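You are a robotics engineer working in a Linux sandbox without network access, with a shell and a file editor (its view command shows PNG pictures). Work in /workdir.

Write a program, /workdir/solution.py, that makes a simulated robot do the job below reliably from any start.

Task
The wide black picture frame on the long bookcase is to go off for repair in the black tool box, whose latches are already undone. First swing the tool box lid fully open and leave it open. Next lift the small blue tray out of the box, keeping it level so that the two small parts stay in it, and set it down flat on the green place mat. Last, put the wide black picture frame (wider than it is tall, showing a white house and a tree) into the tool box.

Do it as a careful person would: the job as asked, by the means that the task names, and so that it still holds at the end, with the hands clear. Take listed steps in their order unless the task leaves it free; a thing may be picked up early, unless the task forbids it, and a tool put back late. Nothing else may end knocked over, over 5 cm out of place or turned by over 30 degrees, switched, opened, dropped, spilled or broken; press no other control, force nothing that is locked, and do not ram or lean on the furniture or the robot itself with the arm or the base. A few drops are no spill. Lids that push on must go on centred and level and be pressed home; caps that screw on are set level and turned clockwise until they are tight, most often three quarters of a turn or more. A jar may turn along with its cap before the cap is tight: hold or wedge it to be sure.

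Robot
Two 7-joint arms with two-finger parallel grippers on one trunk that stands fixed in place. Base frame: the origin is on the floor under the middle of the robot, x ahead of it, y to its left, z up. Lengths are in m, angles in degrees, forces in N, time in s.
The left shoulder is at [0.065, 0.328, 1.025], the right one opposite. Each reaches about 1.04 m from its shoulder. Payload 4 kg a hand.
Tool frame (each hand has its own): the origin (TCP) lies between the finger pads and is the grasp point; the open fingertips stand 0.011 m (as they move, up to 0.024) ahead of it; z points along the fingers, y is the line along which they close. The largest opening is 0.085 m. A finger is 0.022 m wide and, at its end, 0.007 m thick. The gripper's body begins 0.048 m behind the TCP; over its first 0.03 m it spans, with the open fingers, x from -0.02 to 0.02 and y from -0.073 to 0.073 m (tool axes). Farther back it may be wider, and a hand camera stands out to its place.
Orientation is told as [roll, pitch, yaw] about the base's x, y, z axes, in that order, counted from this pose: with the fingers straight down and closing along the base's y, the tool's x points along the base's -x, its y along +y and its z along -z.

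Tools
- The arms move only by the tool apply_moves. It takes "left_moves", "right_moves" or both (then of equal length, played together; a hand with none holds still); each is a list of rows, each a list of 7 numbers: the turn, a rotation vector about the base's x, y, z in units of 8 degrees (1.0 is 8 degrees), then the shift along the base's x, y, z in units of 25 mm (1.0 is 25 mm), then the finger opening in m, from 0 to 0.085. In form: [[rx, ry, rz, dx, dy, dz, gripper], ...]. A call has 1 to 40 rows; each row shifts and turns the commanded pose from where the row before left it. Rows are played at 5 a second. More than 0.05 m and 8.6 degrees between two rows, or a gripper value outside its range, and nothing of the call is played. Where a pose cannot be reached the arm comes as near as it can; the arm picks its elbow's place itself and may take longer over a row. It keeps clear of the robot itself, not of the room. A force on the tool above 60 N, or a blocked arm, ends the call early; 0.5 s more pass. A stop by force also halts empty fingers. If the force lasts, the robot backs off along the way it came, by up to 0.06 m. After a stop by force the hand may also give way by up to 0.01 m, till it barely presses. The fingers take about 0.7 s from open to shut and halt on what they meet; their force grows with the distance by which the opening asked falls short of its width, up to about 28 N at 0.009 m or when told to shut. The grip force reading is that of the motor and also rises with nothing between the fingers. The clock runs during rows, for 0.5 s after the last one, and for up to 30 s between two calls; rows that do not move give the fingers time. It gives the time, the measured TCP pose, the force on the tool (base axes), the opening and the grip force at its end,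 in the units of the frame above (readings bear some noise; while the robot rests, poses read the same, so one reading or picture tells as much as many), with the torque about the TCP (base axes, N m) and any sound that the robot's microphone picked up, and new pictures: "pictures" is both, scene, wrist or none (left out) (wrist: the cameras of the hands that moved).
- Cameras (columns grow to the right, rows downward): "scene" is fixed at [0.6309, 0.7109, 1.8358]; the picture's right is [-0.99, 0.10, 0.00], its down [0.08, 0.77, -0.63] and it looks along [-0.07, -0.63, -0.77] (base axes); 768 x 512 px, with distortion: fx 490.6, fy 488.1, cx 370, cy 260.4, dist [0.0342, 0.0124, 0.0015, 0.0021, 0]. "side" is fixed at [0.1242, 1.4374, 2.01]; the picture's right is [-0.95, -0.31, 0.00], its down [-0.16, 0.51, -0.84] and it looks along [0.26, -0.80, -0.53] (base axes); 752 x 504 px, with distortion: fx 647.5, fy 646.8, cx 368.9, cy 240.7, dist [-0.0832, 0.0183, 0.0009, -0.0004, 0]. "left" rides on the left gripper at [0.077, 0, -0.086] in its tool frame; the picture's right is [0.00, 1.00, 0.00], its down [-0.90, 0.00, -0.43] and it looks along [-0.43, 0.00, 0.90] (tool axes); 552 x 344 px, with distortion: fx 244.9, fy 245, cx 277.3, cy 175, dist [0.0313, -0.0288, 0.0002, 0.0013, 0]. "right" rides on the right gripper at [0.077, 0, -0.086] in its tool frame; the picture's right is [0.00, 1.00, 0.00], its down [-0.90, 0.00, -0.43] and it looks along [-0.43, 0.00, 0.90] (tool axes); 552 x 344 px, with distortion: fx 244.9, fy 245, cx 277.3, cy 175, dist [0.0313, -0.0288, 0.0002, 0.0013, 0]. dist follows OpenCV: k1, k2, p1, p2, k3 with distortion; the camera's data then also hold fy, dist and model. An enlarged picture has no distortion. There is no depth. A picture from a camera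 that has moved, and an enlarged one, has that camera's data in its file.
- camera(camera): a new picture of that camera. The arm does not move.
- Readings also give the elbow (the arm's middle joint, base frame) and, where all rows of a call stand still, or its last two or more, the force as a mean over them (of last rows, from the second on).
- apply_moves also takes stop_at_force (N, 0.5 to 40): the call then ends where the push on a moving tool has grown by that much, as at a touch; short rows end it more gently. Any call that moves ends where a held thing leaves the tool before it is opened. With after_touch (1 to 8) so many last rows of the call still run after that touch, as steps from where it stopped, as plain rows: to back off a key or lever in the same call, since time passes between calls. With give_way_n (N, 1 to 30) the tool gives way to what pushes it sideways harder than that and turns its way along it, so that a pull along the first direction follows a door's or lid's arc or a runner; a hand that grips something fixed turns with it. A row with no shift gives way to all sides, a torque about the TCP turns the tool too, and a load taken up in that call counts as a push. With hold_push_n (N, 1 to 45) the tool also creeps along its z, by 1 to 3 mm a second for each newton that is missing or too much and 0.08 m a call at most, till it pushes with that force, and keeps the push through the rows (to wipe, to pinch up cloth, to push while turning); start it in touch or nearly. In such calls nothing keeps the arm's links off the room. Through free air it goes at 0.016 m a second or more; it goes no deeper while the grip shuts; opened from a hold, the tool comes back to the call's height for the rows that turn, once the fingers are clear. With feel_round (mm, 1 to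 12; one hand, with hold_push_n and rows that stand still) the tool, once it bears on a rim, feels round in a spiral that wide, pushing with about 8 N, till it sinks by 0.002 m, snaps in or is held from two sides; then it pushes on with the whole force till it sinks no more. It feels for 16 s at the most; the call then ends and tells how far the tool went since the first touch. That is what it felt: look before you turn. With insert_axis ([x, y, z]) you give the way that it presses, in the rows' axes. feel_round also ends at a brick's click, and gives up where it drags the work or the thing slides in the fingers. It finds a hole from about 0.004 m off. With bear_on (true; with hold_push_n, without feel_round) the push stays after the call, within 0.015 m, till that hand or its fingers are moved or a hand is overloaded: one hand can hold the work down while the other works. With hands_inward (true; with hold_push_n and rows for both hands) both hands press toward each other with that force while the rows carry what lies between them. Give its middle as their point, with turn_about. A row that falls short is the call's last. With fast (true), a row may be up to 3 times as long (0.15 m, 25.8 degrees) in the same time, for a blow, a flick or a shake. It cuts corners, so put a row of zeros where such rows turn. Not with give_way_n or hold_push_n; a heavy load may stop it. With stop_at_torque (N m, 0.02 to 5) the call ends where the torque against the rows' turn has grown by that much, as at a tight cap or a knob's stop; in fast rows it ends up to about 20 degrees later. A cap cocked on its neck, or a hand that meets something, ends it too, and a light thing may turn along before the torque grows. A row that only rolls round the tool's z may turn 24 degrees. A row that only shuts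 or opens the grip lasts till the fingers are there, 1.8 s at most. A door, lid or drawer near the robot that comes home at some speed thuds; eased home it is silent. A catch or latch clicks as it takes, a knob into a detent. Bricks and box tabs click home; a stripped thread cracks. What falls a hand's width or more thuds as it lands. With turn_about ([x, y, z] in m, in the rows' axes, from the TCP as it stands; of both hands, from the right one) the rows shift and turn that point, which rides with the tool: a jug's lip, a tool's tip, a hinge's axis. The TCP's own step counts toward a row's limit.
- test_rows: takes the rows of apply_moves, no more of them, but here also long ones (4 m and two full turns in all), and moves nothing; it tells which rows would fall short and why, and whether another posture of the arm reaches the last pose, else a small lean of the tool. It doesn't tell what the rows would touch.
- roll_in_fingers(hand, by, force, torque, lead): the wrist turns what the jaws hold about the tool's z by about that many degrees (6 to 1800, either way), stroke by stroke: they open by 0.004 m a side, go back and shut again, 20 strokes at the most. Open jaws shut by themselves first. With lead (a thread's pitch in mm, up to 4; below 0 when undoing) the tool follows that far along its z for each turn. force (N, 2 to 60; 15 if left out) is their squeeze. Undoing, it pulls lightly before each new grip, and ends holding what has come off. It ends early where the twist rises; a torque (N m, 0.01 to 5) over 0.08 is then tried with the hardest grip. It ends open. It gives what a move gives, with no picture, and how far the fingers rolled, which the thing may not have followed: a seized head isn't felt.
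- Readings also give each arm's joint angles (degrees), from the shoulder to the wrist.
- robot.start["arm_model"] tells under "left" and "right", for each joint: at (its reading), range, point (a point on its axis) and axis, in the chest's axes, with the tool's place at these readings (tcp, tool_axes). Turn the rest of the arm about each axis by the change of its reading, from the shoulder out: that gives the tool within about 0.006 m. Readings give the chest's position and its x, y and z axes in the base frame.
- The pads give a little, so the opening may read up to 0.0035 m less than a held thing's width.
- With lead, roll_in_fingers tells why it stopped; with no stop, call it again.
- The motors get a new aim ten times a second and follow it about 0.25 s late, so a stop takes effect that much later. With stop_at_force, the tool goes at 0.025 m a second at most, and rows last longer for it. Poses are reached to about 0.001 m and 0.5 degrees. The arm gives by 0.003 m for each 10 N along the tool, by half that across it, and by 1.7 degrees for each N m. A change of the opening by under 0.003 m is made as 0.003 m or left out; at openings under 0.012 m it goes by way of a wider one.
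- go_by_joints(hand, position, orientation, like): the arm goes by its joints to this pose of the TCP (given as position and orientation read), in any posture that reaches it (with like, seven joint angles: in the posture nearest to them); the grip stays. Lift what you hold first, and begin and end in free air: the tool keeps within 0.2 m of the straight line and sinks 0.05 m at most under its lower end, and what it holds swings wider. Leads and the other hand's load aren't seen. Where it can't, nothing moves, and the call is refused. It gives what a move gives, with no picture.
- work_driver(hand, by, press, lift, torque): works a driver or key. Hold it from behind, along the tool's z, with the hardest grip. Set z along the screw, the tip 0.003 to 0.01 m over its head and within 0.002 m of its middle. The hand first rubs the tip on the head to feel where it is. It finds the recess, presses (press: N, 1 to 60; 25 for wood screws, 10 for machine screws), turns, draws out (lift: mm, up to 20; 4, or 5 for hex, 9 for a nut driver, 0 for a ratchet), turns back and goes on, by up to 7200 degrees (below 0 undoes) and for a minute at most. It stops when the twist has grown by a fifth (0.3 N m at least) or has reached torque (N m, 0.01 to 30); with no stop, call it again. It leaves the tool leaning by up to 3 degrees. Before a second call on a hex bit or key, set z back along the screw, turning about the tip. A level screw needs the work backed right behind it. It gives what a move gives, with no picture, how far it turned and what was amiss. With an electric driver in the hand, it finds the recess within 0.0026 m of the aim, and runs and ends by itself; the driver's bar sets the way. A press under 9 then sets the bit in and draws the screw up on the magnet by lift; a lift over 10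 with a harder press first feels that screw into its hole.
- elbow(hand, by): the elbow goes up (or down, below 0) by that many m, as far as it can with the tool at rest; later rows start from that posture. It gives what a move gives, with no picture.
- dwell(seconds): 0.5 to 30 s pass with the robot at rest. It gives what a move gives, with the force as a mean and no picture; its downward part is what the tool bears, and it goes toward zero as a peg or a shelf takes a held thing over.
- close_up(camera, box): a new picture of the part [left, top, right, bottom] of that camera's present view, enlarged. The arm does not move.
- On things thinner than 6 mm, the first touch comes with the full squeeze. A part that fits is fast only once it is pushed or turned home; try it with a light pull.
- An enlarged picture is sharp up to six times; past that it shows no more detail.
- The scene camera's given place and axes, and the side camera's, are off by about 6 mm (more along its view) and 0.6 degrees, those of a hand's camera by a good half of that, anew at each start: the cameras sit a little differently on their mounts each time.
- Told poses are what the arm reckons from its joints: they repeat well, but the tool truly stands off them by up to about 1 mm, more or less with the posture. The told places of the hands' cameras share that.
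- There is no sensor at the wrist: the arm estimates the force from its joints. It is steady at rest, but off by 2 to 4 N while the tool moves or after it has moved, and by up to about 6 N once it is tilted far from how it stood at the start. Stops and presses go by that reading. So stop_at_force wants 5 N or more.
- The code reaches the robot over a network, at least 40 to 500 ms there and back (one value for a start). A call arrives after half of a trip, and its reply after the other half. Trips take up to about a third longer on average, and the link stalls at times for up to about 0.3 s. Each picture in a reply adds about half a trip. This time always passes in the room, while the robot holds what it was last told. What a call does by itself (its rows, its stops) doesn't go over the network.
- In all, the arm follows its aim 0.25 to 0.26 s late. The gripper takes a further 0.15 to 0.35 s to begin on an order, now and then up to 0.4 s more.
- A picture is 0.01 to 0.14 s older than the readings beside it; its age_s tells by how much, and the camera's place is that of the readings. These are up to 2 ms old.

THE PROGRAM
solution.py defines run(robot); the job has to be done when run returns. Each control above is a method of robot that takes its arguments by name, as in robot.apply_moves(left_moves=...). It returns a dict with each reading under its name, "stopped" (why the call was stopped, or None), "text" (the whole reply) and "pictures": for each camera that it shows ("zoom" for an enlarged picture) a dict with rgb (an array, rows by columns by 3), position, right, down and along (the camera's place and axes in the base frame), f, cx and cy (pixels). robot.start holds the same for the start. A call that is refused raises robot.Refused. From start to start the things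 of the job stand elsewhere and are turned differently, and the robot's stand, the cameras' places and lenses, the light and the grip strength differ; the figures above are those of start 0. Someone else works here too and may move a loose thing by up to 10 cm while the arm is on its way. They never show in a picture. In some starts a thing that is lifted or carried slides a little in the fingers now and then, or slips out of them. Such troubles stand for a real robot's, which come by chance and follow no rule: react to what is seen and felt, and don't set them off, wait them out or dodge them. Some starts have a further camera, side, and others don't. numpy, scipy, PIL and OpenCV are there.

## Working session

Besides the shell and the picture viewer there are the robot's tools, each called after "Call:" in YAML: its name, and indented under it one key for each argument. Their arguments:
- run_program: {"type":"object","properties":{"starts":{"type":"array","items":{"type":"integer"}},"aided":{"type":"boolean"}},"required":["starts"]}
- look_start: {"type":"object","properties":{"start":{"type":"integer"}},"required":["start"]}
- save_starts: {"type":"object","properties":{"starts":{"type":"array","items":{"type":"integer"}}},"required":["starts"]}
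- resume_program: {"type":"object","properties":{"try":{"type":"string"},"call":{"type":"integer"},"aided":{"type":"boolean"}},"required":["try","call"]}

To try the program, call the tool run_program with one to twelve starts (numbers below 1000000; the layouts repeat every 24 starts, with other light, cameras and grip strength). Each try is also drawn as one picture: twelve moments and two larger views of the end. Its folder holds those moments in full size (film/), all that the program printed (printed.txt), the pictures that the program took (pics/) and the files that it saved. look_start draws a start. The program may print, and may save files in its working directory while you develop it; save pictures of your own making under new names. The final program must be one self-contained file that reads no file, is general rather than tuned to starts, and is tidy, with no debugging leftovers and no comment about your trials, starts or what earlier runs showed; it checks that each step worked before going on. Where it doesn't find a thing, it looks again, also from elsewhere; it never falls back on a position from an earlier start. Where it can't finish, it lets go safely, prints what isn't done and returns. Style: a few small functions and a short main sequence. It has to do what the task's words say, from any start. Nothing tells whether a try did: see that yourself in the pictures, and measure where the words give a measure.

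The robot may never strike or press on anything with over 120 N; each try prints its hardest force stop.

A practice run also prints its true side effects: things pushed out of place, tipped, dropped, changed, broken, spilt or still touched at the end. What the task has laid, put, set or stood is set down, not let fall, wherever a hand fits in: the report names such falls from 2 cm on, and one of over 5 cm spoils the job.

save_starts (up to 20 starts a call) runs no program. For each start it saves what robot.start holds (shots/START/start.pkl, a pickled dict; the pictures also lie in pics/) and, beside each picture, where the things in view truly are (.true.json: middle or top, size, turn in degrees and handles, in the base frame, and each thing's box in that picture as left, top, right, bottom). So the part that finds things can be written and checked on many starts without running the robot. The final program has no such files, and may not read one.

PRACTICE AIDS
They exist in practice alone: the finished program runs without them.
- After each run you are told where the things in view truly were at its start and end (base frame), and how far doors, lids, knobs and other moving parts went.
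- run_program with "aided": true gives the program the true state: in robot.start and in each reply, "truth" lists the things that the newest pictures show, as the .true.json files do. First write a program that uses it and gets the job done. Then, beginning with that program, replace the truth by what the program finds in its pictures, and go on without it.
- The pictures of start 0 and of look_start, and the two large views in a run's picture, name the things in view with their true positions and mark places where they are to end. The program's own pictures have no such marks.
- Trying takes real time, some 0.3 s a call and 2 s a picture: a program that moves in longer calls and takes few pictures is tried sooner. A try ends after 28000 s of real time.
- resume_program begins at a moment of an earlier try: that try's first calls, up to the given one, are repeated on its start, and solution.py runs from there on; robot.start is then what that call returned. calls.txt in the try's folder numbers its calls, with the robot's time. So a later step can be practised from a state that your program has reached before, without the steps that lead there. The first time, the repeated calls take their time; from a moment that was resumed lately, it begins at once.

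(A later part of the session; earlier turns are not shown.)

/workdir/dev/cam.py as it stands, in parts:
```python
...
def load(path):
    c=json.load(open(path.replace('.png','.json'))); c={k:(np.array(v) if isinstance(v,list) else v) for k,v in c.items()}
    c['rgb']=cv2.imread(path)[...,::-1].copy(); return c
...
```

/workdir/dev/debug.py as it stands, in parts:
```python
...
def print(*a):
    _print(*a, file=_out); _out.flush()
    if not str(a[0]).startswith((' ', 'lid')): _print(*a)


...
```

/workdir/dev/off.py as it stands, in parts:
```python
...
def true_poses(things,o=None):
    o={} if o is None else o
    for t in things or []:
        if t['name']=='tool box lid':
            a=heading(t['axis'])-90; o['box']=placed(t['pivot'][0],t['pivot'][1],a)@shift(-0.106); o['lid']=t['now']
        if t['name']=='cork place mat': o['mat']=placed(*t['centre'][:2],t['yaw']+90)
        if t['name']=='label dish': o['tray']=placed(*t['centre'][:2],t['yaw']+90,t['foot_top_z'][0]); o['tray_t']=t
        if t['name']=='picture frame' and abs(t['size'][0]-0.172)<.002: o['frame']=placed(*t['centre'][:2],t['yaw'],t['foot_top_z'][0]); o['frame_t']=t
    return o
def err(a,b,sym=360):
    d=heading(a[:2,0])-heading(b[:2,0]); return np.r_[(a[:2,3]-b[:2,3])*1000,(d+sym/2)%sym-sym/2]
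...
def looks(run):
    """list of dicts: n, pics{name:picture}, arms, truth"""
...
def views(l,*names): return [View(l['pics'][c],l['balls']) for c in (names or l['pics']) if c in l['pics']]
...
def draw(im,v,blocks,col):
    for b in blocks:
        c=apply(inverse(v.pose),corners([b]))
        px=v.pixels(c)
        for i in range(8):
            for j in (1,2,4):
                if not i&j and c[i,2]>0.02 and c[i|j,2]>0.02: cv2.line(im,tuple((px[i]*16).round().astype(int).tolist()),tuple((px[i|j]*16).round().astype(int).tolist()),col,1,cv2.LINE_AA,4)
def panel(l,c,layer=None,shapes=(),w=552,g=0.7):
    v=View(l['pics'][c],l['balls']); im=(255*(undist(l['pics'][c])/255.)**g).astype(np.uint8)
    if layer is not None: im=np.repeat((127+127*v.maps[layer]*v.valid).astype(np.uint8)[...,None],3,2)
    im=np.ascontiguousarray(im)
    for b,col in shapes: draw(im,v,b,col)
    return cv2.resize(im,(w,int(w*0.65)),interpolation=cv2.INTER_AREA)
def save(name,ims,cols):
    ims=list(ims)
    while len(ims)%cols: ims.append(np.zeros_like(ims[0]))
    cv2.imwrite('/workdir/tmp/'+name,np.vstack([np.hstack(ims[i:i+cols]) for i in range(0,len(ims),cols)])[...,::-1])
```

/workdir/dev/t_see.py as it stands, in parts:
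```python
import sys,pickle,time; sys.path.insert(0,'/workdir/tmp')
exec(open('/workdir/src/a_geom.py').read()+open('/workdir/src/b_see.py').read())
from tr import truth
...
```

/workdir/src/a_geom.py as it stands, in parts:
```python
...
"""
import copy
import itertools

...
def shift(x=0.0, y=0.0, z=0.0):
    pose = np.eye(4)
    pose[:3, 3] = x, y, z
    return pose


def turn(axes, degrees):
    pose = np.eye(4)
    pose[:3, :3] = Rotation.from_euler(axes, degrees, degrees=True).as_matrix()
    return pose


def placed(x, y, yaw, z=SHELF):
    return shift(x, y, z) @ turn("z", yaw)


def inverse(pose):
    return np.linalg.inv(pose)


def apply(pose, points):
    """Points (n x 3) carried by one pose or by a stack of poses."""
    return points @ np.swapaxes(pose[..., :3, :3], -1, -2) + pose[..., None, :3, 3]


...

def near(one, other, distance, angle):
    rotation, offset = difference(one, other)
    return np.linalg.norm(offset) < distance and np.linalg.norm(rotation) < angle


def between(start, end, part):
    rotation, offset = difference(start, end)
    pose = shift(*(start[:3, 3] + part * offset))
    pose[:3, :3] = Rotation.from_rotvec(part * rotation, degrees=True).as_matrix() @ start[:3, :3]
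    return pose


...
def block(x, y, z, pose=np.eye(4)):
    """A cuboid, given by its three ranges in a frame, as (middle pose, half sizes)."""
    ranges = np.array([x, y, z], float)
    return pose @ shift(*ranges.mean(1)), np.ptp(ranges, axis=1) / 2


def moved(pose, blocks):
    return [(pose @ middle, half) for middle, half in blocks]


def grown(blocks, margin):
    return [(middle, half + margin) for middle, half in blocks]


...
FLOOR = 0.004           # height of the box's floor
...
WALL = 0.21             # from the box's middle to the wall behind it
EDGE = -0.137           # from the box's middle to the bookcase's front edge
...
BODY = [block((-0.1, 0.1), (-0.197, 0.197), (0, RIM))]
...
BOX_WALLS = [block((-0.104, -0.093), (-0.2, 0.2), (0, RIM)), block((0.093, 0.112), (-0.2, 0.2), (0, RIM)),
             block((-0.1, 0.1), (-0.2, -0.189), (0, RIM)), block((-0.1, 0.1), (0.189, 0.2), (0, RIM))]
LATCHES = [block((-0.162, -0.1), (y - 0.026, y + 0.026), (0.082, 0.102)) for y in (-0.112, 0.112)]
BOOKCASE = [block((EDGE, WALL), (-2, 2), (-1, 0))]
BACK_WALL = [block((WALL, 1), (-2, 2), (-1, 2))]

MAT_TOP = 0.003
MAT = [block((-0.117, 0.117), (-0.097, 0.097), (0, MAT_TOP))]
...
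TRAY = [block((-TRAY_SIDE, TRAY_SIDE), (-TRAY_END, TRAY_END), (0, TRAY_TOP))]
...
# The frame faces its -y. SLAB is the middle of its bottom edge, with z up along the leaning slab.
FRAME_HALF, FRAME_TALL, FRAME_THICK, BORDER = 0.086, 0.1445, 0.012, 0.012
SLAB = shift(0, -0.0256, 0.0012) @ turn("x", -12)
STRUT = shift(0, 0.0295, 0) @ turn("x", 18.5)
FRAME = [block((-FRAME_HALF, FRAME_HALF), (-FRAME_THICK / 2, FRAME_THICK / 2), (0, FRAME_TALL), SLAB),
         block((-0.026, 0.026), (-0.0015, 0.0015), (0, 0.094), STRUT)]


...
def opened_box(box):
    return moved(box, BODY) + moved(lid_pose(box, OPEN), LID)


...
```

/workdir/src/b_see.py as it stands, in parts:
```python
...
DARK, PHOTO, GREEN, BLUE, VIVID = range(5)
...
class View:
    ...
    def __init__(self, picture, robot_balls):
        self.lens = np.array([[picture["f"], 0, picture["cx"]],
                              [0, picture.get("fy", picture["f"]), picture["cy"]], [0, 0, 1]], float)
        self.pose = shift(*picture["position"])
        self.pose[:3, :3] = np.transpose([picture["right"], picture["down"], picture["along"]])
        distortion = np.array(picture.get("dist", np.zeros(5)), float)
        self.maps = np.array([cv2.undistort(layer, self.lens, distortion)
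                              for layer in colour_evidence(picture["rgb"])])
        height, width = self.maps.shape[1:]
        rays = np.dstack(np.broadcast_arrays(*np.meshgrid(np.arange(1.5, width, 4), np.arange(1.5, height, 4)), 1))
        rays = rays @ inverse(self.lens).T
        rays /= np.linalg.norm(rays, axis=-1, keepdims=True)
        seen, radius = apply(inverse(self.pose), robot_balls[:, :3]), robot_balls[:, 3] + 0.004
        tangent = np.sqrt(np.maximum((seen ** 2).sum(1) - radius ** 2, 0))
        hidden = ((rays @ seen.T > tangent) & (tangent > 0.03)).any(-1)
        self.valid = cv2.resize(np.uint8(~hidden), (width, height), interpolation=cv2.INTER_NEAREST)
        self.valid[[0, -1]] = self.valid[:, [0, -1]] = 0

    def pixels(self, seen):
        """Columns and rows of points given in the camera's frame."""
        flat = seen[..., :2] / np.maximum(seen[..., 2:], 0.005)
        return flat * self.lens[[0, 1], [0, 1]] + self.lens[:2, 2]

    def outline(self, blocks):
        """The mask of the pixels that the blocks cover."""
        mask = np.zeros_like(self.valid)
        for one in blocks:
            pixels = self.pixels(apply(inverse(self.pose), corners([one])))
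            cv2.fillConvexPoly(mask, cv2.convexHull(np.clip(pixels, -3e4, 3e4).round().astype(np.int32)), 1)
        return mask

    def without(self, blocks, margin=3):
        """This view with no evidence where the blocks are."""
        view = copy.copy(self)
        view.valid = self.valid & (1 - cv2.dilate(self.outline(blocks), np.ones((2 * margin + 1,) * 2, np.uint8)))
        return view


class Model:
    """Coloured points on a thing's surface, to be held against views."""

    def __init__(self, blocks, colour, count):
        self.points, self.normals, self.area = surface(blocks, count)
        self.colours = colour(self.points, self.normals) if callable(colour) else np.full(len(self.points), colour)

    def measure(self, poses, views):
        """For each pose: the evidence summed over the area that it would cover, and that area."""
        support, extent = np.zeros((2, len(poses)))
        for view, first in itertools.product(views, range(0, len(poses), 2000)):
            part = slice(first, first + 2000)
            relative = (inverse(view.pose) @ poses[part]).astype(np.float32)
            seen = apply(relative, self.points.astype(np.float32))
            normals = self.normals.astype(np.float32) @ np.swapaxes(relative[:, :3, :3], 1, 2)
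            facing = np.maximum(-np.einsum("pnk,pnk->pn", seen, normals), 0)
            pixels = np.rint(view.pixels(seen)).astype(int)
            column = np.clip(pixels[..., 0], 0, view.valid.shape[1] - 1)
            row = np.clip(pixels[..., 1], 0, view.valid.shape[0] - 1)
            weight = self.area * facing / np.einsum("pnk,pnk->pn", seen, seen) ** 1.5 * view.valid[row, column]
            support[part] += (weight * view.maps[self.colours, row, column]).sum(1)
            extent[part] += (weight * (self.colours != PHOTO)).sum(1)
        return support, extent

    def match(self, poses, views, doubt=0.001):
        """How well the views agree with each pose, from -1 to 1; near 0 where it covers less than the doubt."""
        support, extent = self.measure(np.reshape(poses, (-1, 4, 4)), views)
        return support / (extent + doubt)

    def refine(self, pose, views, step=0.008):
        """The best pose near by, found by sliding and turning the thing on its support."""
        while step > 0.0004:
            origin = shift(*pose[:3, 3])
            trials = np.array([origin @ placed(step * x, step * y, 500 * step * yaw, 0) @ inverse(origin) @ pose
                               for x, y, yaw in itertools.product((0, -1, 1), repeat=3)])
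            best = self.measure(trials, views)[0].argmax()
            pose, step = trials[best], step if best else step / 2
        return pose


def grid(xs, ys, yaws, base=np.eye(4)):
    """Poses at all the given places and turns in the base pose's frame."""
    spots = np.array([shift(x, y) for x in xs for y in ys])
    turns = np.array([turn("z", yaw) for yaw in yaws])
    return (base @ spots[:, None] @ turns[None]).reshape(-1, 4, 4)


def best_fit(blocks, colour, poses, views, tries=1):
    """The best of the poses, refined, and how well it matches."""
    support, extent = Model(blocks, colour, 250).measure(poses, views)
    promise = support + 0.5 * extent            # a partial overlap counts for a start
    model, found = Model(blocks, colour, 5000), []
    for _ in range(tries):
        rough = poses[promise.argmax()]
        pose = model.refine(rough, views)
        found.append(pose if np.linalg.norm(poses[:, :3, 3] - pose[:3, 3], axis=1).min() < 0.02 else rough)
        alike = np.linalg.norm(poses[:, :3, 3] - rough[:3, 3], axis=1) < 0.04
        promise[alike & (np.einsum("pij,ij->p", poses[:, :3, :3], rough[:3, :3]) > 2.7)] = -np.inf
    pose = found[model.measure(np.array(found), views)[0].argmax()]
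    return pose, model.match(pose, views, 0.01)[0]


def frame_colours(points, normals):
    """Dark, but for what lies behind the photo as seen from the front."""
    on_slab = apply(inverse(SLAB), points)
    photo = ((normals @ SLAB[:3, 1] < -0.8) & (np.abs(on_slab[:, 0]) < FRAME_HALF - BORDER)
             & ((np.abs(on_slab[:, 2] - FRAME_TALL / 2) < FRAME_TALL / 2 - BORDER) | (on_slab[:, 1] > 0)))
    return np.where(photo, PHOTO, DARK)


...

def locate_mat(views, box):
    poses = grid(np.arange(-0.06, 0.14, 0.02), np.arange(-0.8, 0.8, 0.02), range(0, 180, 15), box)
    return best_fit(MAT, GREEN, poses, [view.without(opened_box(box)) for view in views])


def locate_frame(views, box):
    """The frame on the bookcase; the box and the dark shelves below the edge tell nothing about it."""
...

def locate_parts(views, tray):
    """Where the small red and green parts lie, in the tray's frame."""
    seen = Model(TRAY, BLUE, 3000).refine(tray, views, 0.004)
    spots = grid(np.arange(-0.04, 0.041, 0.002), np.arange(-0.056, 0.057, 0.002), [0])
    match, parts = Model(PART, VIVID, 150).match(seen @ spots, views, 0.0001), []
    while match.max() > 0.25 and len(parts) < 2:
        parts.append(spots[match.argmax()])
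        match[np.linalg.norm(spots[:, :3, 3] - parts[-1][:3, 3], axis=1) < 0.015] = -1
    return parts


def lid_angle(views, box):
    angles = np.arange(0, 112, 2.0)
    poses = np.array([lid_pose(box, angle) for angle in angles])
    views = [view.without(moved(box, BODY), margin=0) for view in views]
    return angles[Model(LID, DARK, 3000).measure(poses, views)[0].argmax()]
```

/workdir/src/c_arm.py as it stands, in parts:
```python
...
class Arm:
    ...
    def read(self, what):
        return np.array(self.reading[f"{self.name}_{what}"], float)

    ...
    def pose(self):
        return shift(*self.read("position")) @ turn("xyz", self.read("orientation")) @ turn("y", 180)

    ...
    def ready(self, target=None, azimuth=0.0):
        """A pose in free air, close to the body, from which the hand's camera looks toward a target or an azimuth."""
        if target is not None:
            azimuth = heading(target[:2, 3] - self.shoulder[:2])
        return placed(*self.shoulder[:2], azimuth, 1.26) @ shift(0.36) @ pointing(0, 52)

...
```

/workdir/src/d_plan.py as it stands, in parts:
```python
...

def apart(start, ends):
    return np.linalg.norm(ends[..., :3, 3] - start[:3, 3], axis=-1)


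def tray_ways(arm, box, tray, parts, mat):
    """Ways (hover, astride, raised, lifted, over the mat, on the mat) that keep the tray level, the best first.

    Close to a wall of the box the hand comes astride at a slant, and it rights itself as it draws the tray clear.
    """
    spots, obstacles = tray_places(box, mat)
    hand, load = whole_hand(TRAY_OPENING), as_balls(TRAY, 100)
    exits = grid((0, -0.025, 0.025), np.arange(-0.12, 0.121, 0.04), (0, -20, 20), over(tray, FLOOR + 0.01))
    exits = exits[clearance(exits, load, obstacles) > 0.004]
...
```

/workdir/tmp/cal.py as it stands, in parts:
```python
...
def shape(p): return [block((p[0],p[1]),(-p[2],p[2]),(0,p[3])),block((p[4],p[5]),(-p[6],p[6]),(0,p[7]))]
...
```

```bash
cd /workdir && for f in runs/013_start*/log.txt; do echo -n "$f "; grep -m1 -B1 ' n40 ' $f | sed 's/.*ERR//; s/.*o\[[^]]*\]//; s/ q\[.*//' | tr '\n' ' '; grep -A1 -m1 'label dis' $f | head -1 | sed "s/.*label dis', //; s/).*//"; done; grep -h '\* frame\|not where' runs/013_start7/log.txt
```

```text
runs/013_start10/log.txt  [ 1.5  0.5  0.  -1.2]  F[ 4.1  1.7 -9.5] op69.9 [0.697, 0.063, 0.944], 0
runs/013_start12/log.txt  [-1.  -1.9  0.  -1. ]  F[ 1.   2.4 -3.6] op69.8 [0.683, 0.007, 0.944], 0
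runs/013_start13/log.txt  [-0.5 -3.3  0.  -1.2]  F[ 0.  -1.  -3.2] op70.0 [0.633, 0.005, 0.944], 0
runs/013_start14/log.txt  [-0.5 -1.   0.  -1. ]  F[ 4.  -0.5 -2.1] op70.0 [0.684, 0.009, 0.944], 0
runs/013_start15/log.txt  [-1.5 -1.4  0.  -1.2]  F[ 3.5  5.1 -1.6] op70.0 [0.633, 0.057, 0.944], 0
runs/013_start16/log.txt  [2.  1.9 0.  0.3]  F[-3.5 -0.2  3.4] op69.9 [0.689, 0.018, 0.944], 0
runs/013_start17/log.txt  [-0.5  3.3  0.   0.2]  F[-17.5   3.   -0.9] op69.8 [0.648, 0.07, 0.944], 0
runs/013_start18/log.txt  [ 0.5 -2.3  0.  -1.5]  F[ 1.1 -2.1 -3.9] op69.9 [0.633, 0.007, 0.944], 0
runs/013_start19/log.txt  [-0.  -1.4  0.  -1.2]  F[ 1.3 -0.5 -5.4] op69.9 [0.697, 0.059, 0.944], 0
runs/013_start21/log.txt  [-1.5  1.   0.  -0.2]  F[-3.5 -0.8 -2.3] op70.1 [0.632, 0.061, 0.944], 0
runs/013_start7/log.txt  [-3.  -7.1  0.  -1.7]  F[-2.2  3.4 -4.1] op70.0 [0.642, 0.01, 0.944], 0
runs/013_start9/log.txt  [ 0.  -0.9  0.  -0.8]  F[-0.2 -1.1 -6.9] op70.0 [0.633, 0.059, 0.944], 0
 * frame at [ 542. -393.  930.] yaw 102.8 ERR [-1.3 -4.1  0.   0.8] match 0.69 8.9s
 * frame at [ 543. -515.  930.] yaw 164.2 ERR [   0.4 -126.2    0.    62.2] match 0.28 9.1s
 * frame at [ 542. -391.  930.] yaw 100.2 ERR [-1.1 -2.2  0.  -1.8] match 0.36 8.1s
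 * frame at [ 580. -531.  930.] yaw 119.0 ERR [  36.6 -141.6    0.    17. ] match 0.10 8.7s
stow_frame: the frame is not where it was
 * frame at [ 542. -393.  930.] yaw 102.2 ERR [-1.4 -3.5  0.   0.2] match 0.68 11.1s
 * frame at [ 538. -525.  930.] yaw 153.8 ERR [  -4.6 -136.2    0.    51.8] match 0.29 9.5s
 * frame at [ 539. -389.  930.] yaw 101.8 ERR [-4.   0.3  0.  -0.2] match 0.57 9.5s
 * frame at [ 523. -536.  930.] yaw -36.5 ERR [ -19.7 -147.5    0.  -138.5] match 0.24 10.4s
 * frame at [ 535. -390.  930.] yaw -78.0 ERR [  -7.9   -0.6    0.  -180. ] match 0.38 9.7s
 * frame at [ 538. -389.  930.] yaw 102.2 ERR [-5.  -0.2  0.   0.2] match 0.48 8.8s
 * frame at [ 485. -725.  930.] yaw 129.8 ERR [-149.  -673.7   -4.    51.8] match -0.28 8.3s
```

```bash
cd /workdir && cat > tmp/held.py <<'E'
import sys,re,glob,pickle
for run in sys.argv[1:]:
    s=open(run+'/log.txt').read().split('\n'); o={'label dis':[], 'picture f':[]}
    for a,b in zip(s,s[1:]):
        m=re.search(r"held \[\('(.{9})', \[(.*?), (.*?), (.*?)\], (\d+)",b)
        if m: o[m[1]].append('%d/%s%s'%(-float(m[4]),m[5],'!' if 'left the' in a else ''))
    L=pickle.load(open(run+'/log.pkl','rb')); g=max(max(r.get('left_gripper_force',0),r.get('right_gripper_force',0)) for _,_,r in L)
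    print(run[5:],'F%.0f'%g,'T',*o['label dis'],' F',*o['picture f'])
E
python3 tmp/held.py runs/012_* runs/013_*
```

```text
012_start1 F30 T 21/0 22/0 25/2 31/5 28/2 28/1  F 67/0 67/1 71/2 71/2 71/2 71/2 70/0
012_start11 F43 T 22/0 22/0 22/1 22/0 22/0  F 66/0 66/0 66/1 66/0 66/0 66/0
012_start20 F28 T 22/0 23/0 27/1 26/1 27/2 26/0  F 64/0 64/1 64/0 72/1 73/1 72/0 72/0
012_start9 F40 T 21/0 147/0! 23/0 22/0 22/0  F
013_start10 F38 T 23/0 23/0 23/0 23/1 23/1 23/0  F 67/0 67/0 67/1 67/0 67/0 66/0
013_start12 F32 T 22/0 22/1 22/0 22/1 23/1 22/0  F 65/7 64/8 64/8 66/1 66/1 66/1
013_start13 F41 T 21/0 21/0 22/0 22/1 22/0 21/0  F 66/0 66/1 66/0 67/0 67/0 66/0
013_start14 F28 T 21/0 22/1 22/1 22/0 21/1 21/0  F 66/0 66/0 67/0 66/0 67/0 67/0
013_start15 F32 T 22/0 21/0 22/0 22/0 25/1 25/0  F 68/0 68/0 68/0 72/3 71/3 70/0
013_start16 F30 T 23/0 22/1 23/1 23/1 23/1 23/0  F 68/0 68/0 68/0 68/0 68/0 68/0
013_start17 F28 T 21/0 22/0 22/0 22/1 22/1 22/0  F 66/1 66/0 70/1 82/3 85/3 85/0 85/0
013_start18 F30 T 21/0 20/0 21/0 26/4 25/4 23/3 24/2  F 65/0 65/0 66/0 75/4 75/4 75/3 74/1
013_start19 F33 T 22/0 22/0 23/0 22/0 23/1 22/0  F 68/1 68/1 68/1 67/0 67/1 67/0
013_start21 F30 T 21/0 22/1 22/0 22/1 22/1 21/0  F 67/1 66/0 67/0 66/1 66/1 67/0
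013_start7 F44 T 23/0 23/1 22/0 22/0 23/1 22/0  F 65/1 65/0 65/0 65/1 65/0 65/0
013_start9 F40 T 22/0 22/1 22/1 22/0 23/1 23/0  F 64/8 64/8 123/1! 66/7 87/0 165/27!
```

```bash
cd /workdir && cat > tmp/i5.py <<'E'
import sys; sys.path.insert(0,'/workdir/dev')
from off import *
ims=[]
L=[l for l in looks('runs/013_start7') if 'scene' in l['pics']]
k=[l for l in L if l['arms'][1].pose[2,3]<1.2][0]
box=k['T']['box']; f,m=locate_frame(views(k),box); print(f[:3,3],m)
sh=[(moved(f,FRAME),(255,0,0)),(moved(k['T']['frame'],FRAME),(0,255,0))]
ims+=[panel(k,'right',None,sh),panel(k,'right',DARK,sh),panel(k,'scene',None,sh)]
L=[l for l in looks('runs/013_start9') if 'scene' in l['pics']]
k=[l for l in L if l['n']==116][0]; k2=[l for l in L if l['n']>116][0]
print(k['T']['frame_t'])
ims+=[panel(k,'right'),panel(k2,'right'),panel(k,'scene')]
save('i5.png',ims,3)
E
python3 tmp/i5.py
```

```text
[ 0.5 -0.4  0.9] 0.23523021312208703
{'name': 'picture frame', 'centre': [0.765, -0.36, 0.946], 'size': [0.172, 0.063, 0.144], 'yaw': 92.0, 'tilt': 102, 'foot_top_z': [0.901, 0.992]}
```

View /workdir/tmp/i5.png

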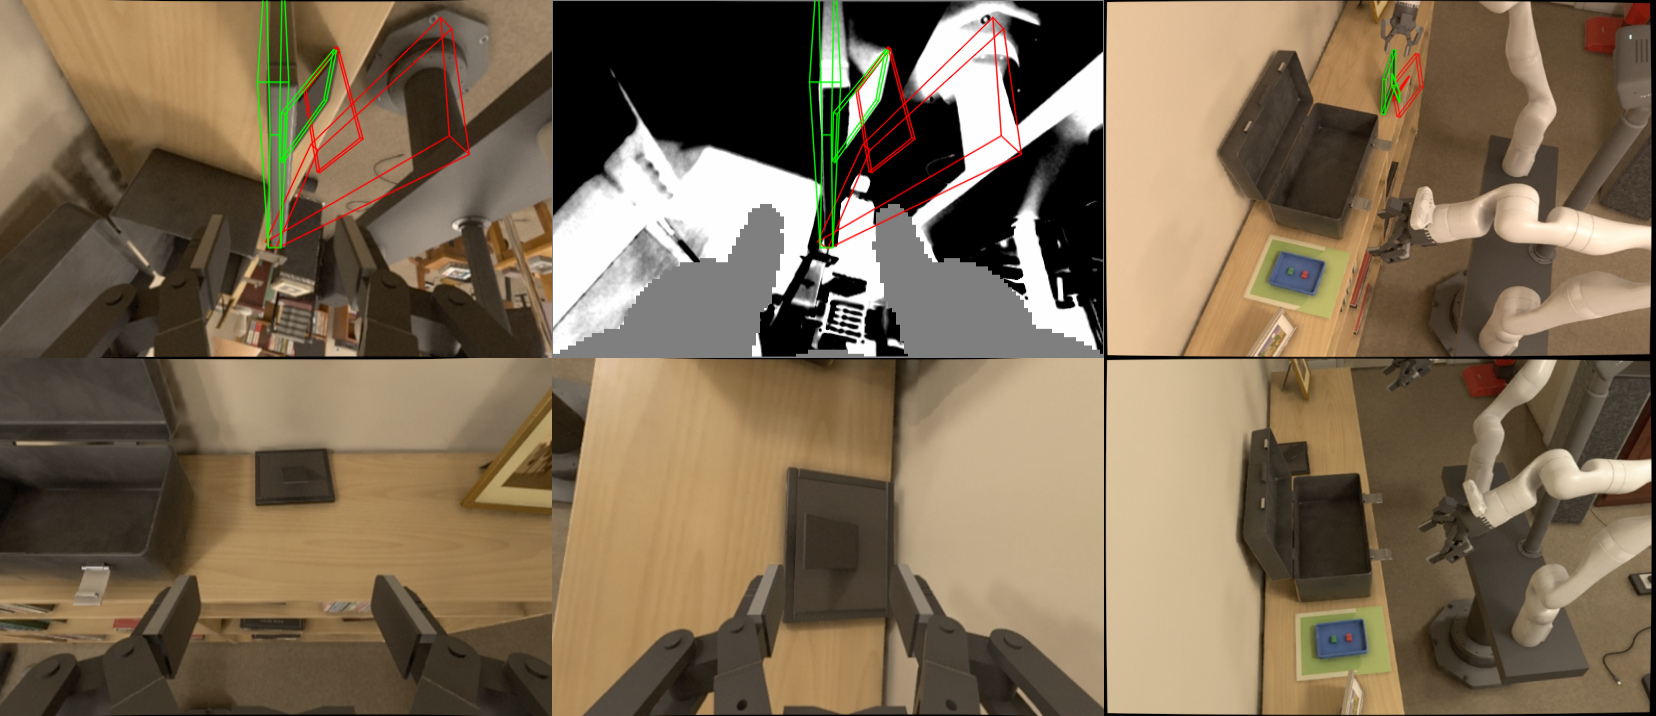

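```bash
cd /workdir && mkdir -p old && cp -r src old/src_v2 && python3 - <<'E'
def sub(p,a,b):
    s=open(p).read(); assert a in s,(p,a); open(p,'w').write(s.replace(a,b))
def cut(p,a,b,new):
    s=open(p).read(); i=s.index(a); j=s.index(b,i) if b else len(s); open(p,'w').write(s[:i]+new+s[j:])
G='src/a_geom.py'
sub(G,'import copy\n','import collections\nimport copy\n')
sub(G,'''def between(start''','''def apart(start, ends):
    """The distance from one pose to each of the others."""
    return np.linalg.norm(ends[..., :3, 3] - start[:3, 3], axis=-1)


def swing(start, ends):
    """The angle of the turn from one pose to each of the others."""
    cosine = ((start[:3, :3] * ends[..., :3, :3]).sum((-1, -2)) - 1) / 2
    return np.degrees(np.arccos(np.clip(cosine, -1, 1)))


def between(start''')
cut(G,'def near(','def apart','')
sub(G,'''def between(start''','''def near(one, other, distance, angle):
    return apart(one, other) < distance and swing(one, other) < angle


def between(start''')
sub(G,'''BOOKCASE = [block((EDGE, WALL), (-2, 2), (-1, 0))]
BACK_WALL = [block((WALL, 1), (-2, 2), (-1, 2))]''','''BOOKCASE = [block((EDGE, WALL), (-2, 2), (-0.02, 0))]
BACK_WALL = [block((WALL, 1), (-2, 2), (0, 2))]''')
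sub(G,'''FRAME_HALF, FRAME_TALL, FRAME_THICK, BORDER = 0.086, 0.1445, 0.012, 0.012''','''FRAME_HALF, FRAME_TALL, FRAME_THICK, BORDER, STRUT_WIDTH = 0.086, 0.1445, 0.012, 0.012, 0.052''')
sub(G,'''         block((-0.026, 0.026), (-0.0015, 0.0015), (0, 0.094), STRUT)]
''','''         block((-STRUT_WIDTH / 2, STRUT_WIDTH / 2), (-0.0015, 0.0015), (0, 0.094), STRUT)]
FACE_DOWN = shift(0, FRAME_TALL / 2, FRAME_THICK / 2) @ turn("x", 90) @ inverse(SLAB)
''')
B='src/b_see.py'
cut(B,'        height, width = self.maps.shape[1:]','class Model','''        height, width = self.maps.shape[1:]
        rays = np.dstack(np.broadcast_arrays(*np.meshgrid(np.arange(width), np.arange(height)), 1))
        rays = rays[1::3, 1::3] @ inverse(self.lens).T
        self.rays = rays / np.linalg.norm(rays, axis=-1, keepdims=True)
        seen, radius = apply(inverse(self.pose), robot_balls[:, :3]), robot_balls[:, 3] + 0.004
        tangent = np.sqrt(np.maximum((seen ** 2).sum(1) - radius ** 2, 0))
        self.valid = ~((self.rays @ seen.T > tangent) & (tangent > 0.03)).any(-1)
        self.valid[[0, -1]] = self.valid[:, [0, -1]] = False

    def evidence(self, seen, colours):
        """For points in the camera's frame: whether they can be judged, and the evidence for their colours."""
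        flat = seen[..., :2] / np.maximum(seen[..., 2:], 0.005)
        pixels = np.rint(flat * self.lens[[0, 1], [0, 1]] + self.lens[:2, 2]).astype(int)
        column = np.clip(pixels[..., 0], 0, self.maps.shape[2] - 2)
        row = np.clip(pixels[..., 1], 0, self.maps.shape[1] - 2)
        return self.valid[row // 3, column // 3], self.maps[colours, row, column]

    def meets(self, blocks):
        """Which lines of sight pass through the blocks."""
        met = np.zeros_like(self.valid)
        for middle, half in blocks:
            local = inverse(middle) @ self.pose
            rays = self.rays @ local[:3, :3].T + 1e-12
            depths = np.array([(side * half - local[:3, 3]) / rays for side in (-1, 1)])
            met |= depths.max(0).min(-1) > np.maximum(depths.min(0).max(-1), 0)
        return met

    def without(self, blocks, backdrop=None):
        """This view with no evidence where the blocks are, nor beside the backdrop if one is given."""
        view = copy.copy(self)
        view.valid = self.valid & ~self.meets(blocks) & (self.meets(backdrop) if backdrop else True)
        return view


''')
cut(B,'            pixels = np.rint(view.pixels(seen))','            extent[part]','''            valid, evidence = view.evidence(seen, self.colours)
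            weight = self.area * facing / np.einsum("pnk,pnk->pn", seen, seen) ** 1.5 * valid
            support[part] += (weight * evidence).sum(1)
''')
sub(B,'            origin = shift(*pose[:3, 3])\n','            origin = shift(*apply(pose, self.points).mean(0))\n')
cut(B,'def best_fit','def frame_colours','''def best_fit(blocks, colour, poses, views, last=None, tries=1):
    """The best of the poses, refined, and how well it matches; with a last pose, only those near to it count."""
    if last is not None:
        poses = poses[apart(last, poses) < 0.15]
    support, extent = Model(blocks, colour, 250).measure(poses, views)
    promise = support + 0.5 * extent            # a partial overlap counts for a start
    model, found = Model(blocks, colour, 5000), []
    for rough in [last] * (last is not None) + [None] * tries:
        rough = poses[promise.argmax()] if rough is None else rough
        pose = model.refine(rough, views)
        found.append(pose if apart(pose, poses).min() < 0.02 else rough)
        promise[(apart(rough, poses) < 0.04) & (swing(rough, poses) < 32)] = -np.inf
    pose = found[model.measure(np.array(found), views)[0].argmax()]
    return pose, model.match(pose, views, 0.01)[0]


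''')
cut(B,'def locate_mat','def locate_parts','''def locate_open_box(views, last):
    places = np.arange(-0.12, 0.121, 0.02)
    return best_fit(opened_box(np.eye(4)), DARK, grid(places, places, range(-20, 21, 5), last), views, last)


def on_top(views, box):
    """The views of what stands on the bookcase; the box and the dark things below the edge tell nothing."""
    return [view.without(grown(opened_box(box), 0.008), moved(box, BOOKCASE + BACK_WALL)) for view in views]


def beside(box, step, yaws):
    """Poses all over the bookcase on both sides of the box."""
    sides = np.arange(0.23, 0.72, step)
    return grid(np.arange(EDGE + 0.015, WALL - 0.02, step), np.r_[-sides, sides], yaws, box)


def locate_mat(views, box):
    return best_fit(MAT, GREEN, beside(box, 0.02, range(0, 180, 15)), on_top(views, box))


def locate_frame(views, box, last=None):
    """The frame on the bookcase, standing or fallen on its face."""
    poses = np.vstack([beside(box, 0.015, range(0, 360, 12)), beside(box, 0.03, range(0, 360, 15)) @ FACE_DOWN])
    return best_fit(FRAME, frame_colours, poses, on_top(views, box), last, tries=6)


def over_rim(view, box):
    """The view without those walls of the box that hide its inside."""
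    x, y = (inverse(box) @ view.pose)[:2, 3]
    walls = itertools.compress(BOX_WALLS, (x < -0.1, x > 0.1, y < -0.2, y > 0.2))
    return view.without(grown(moved(box, walls), 0.004))


def locate_tray(views, box, last=None):
    """The tray on the floor of the box or on the bookcase."""
    inside = grid(np.arange(-0.05, 0.051, 0.0125), np.arange(-0.14, 0.141, 0.0125), range(0, 180, 10),
                  box @ shift(z=FLOOR))
    poses = np.vstack([inside, beside(box, 0.02, range(0, 180, 15)) @ shift(z=MAT_TOP)])
    return best_fit(TRAY, BLUE, poses, [over_rim(view, box) for view in views], last)


''')
sub(B,'view.without(moved(box, BODY), margin=0)','view.without(moved(box, BODY))')
sub('dev/off.py','px=v.pixels(c)','px=c[:,:2]/np.maximum(c[:,2:],0.005)*v.lens[[0,1],[0,1]]+v.lens[:2,2]')
sub('dev/off.py','v.maps[layer]*v.valid','v.maps[layer]*cv2.resize(np.uint8(v.valid),v.maps.shape[:0:-1],interpolation=0)')
sub('dev/off.py',"o['frame']=placed(*t['centre'][:2],t['yaw'],t['foot_top_z'][0]);","o['frame']=placed(*t['centre'][:2],t['yaw'],t['foot_top_z'][0]) if t['tilt']<60 else placed(*t['centre'][:2],t['yaw'])@shift(0,-0.01)@FACE_DOWN;")
E
cat > tmp/i6.py <<'E'
import sys; sys.path.insert(0,'/workdir/dev')
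from off import *
for run in sys.argv[1:]:
  last=None; out=[]
  for l in looks(run):
    T=l['T']
    if T.get('lid',0)<90 or len(l['pics'])<3: continue
    vs=views(l); box=T['box']; r=l['arms'][1]; low=r.pose[2,3]<1.24
    rest=all(near(a.pose,a.ready(),0.01,3) for a in l['arms'])
    if rest:
        b,m=locate_open_box(vs,box@placed(.02,.03,3,0)); out.append('B%s%.2f'%(err(b,box).round().astype(int),m))
    if (inverse(box)@T['tray'])[1,3]>0.2 and (low or rest):
        t=time.time(); f,m=locate_frame(vs,box,last if low else None); last=f
        gone=abs((inverse(box)@T['frame'])[1,3])<0.2
        out.append('%s%s%s%.2f'%('gone' if gone else 'h' if low else 'F','d' if f[2,2]<0.5 else '',err(f,T['frame']).round().astype(int),m))
  print(run[5:],*out,flush=True)
E
(python3 tmp/i6.py runs/013_start{7,9,10,12,13,14} runs/012_start1 > tmp/o1.txt & python3 tmp/i6.py runs/013_start{15,16,17,18,19,21} runs/012_start{11,20} > tmp/o2.txt; wait); cat tmp/o1.txt tmp/o2.txt | sed 's/  */ /g; s/\[ /[/g'
```

```text
013_start7 B[6 -4 0]0.78 B[3 -5 0]0.78 B[3 -2 -1]0.94 F[-1 -5 0]0.68 B[3 -1 -1]0.94 F[-1 -5 0]0.68 h[32 -129 22]0.15 h[-1 -2 -2]0.33 h[-48 -26 35]0.10 B[4 -4 0]0.94 F[-1 -3 1]0.68 h[41 -145 19]0.19 h[-3 -2 -1]0.56 h[53 -139 31]0.16 h[-9 0 -180]0.37 h[-5 0 0]0.45 B[4 -3 0]0.94 gone[-100 772 -43]-0.36
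013_start9 B[7 -4 0]0.78 B[7 -4 0]0.78 B[5 -3 0]0.94 F[10 -4 0]0.80 B[7 -3 0]0.94 F[10 -4 0]0.80 h[-3 -5 -1]0.65 B[7 -3 0]0.94 F[10 -4 0]0.79 h[4 6 0]0.84 B[7 -4 0]0.94 Fd[137 1 -179]0.77 hd[-6 5 1]0.96 hd[-9 0 4]0.88 hd[-3 -2 0]0.89 hd[-3 0 1]0.95 hd[131 10 -180]0.94 hd[129 11 -180]0.92 B[7 -4 0]0.94 Fd[136 1 -180]0.77 hd[-6 5 0]0.96 hd[-9 6 2]0.93 hd[134 4 -179]0.85 hd[132 6 -179]0.92 hd[131 10 -179]0.94 hd[-6 4 1]0.96
013_start10 B[3 -1 0]0.77 B[5 -2 0]0.77 B[5 0 0]0.91 F[4 -1 1]0.39 B[6 -1 0]0.91 F[4 -1 1]0.39 h[-1 -2 0]0.81 B[4 -1 0]0.91 gone[-97 772 -34]-0.34
013_start12 B[7 -7 0]0.78 B[3 -10 0]0.77 B[4 -8 0]0.92 F[5 0 0]0.81 B[5 -8 0]0.92 F[5 0 0]0.81 h[2 -3 0]0.89 B[4 -6 0]0.80 gone[-110 777 156]-0.46
013_start13 B[1 -5 -1]0.77 B[4 -4 -2]0.77 B[5 -8 0]0.92 Fd[60 -21 36]0.43 B[5 -6 0]0.92 Fd[63 -21 37]0.43 hd[7 -37 39]0.24 B[6 -8 0]0.82 gone[27 -173 120]-0.36
013_start14 B[2 -5 0]0.70 B[3 -7 0]0.70 B[2 -4 0]0.86 F[-2 0 1]0.31 B[3 -4 0]0.85 F[-1 0 1]0.31 h[-4 0 1]0.82 B[1 -2 -1]0.75 gone[-113 770 156]-0.47
012_start1 B[7 -2 0]0.76 B[7 -2 0]0.76 B[4 -1 1]0.90 F[0 5 -1]0.80 B[4 -1 1]0.91 F[0 5 -1]0.81 h[-4 3 0]0.81 B[5 0 -1]0.91 gone[-119 771 -34]-0.42 B[5 0 -1]0.91 gone[-119 771 -34]-0.42 B[5 -1 0]0.91 gone[-119 771 -34]-0.42 B[4 -1 -1]0.91 gone[-119 771 -34]-0.44
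013_start15 B[1 -11 -1]0.76 B[1 -10 -1]0.76 B[2 -11 0]0.92 F[2 0 1]0.44 B[0 -9 -1]0.92 F[2 0 1]0.44 h[-1 0 0]0.80 B[0 -11 -1]0.83 gone[140 -168 145]-0.31
013_start16 B[3 -1 1]0.76 B[3 -1 1]0.76 B[0 -1 0]0.90 F[-6 5 -2]0.81 B[0 -1 0]0.90 F[-7 5 -3]0.81 h[2 6 -1]0.87 B[0 2 0]0.78 gone[-120 770 156]-0.44
013_start17 B[9 -1 1]0.78 B[8 -2 1]0.77 B[4 0 0]0.93 F[-5 2 -1]0.52 B[5 0 0]0.93 F[-5 2 -1]0.52 h[-2 2 -1]0.67 B[6 0 0]0.82 gone[85 -147 143]-0.36
013_start18 B[9 -6 -1]0.39 B[9 -7 0]0.38 B[8 -6 -1]0.56 F[8 1 1]0.39 B[9 -6 -1]0.56 F[8 1 1]0.39 h[5 -2 0]0.79 B[7 -4 -1]0.57 gone[-112 775 -22]-0.33
013_start19 B[0 -5 0]0.77 B[-1 -4 0]0.77 B[0 -4 1]0.91 F[0 8 1]0.42 B[0 -4 1]0.91 F[0 8 1]0.42 h[0 5 0]0.81 B[1 -5 0]0.91 gone[27 -173 110]-0.40
013_start21 B[11 0 -1]0.77 B[9 -2 0]0.77 B[9 -2 0]0.93 F[0 1 0]0.78 B[9 -2 0]0.94 F[0 1 0]0.78 h[1 0 0]0.85 B[10 -1 0]0.85 gone[-132 -163 -39]-0.10
012_start11 B[4 -7 0]0.77 B[4 -7 0]0.77 B[4 -5 0]0.93 F[-1 -1 -1]0.67 B[4 -5 0]0.93 F[1 -2 -1]0.68 h[0 0 0]0.85 B[5 -3 0]0.84 gone[-103 774 157]-0.21 B[5 -3 0]0.84 gone[-103 774 157]-0.21 B[5 -3 0]0.84 gone[-103 774 157]-0.21 B[5 -3 0]0.84 gone[-103 774 157]-0.21
012_start20 B[0 -2 0]0.86 B[0 -2 0]0.86 B[1 -1 0]0.95 F[-5 -8 -3]0.34 B[0 -3 1]0.95 F[-4 -8 -1]0.34 h[-3 2 0]0.72 B[-1 -1 0]0.95 goned[-13 -353 -136]0.00 B[-1 -1 0]0.95 goned[-12 -352 -136]0.00 B[-1 -1 0]0.95 goned[-13 -353 -136]0.00 B[0 -3 1]0.95 goned[-8 -345 -134]0.00
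```

```bash
cd /workdir && cat > tmp/i7.py <<'E'
import sys; sys.path.insert(0,'/workdir/dev')
from off import *
ims=[]
for run in ('013_start13','013_start18'):
    L=[l for l in looks('runs/'+run) if 'scene' in l['pics'] and 'tray' in l['T'] and (inverse(l['T']['box'])@l['T']['tray'])[1,3]>0.2]
    k=L[1]; box=k['T']['box']; vs=on_top(views(k),box); f,m=locate_frame(views(k),box); M=Model(FRAME,frame_colours,5000); t=M.refine(k['T']['frame'],vs)
    for p in (f,t): print([tuple((np.array(M.measure(p[None],[v]))[:,0]*1000).round(1)) for v in vs])
    sh=[(moved(f,FRAME),(255,0,0)),(moved(t,FRAME),(0,255,0))]
    ims+=[panel(k,'right',None,sh),panel(k,'right',DARK,sh),panel(k,'left',DARK)]
save('i7.png',ims,3)
E
python3 tmp/i7.py | sed 's/np.float64//g'
```

```text
[((-0.6), (1.2)), ((30.4), (66.7)), ((0.0), (0.0)), ((7.7), (9.7))]
[((-0.1), (1.3)), ((37.7), (41.1)), ((0.0), (0.0)), ((6.1), (7.5))]
[((3.7), (5.0)), ((14.9), (29.1)), ((0.0), (0.0)), ((-0.2), (3.7))]
[((3.7), (5.0)), ((14.9), (29.1)), ((0.0), (0.0)), ((-0.1), (3.8))]
```

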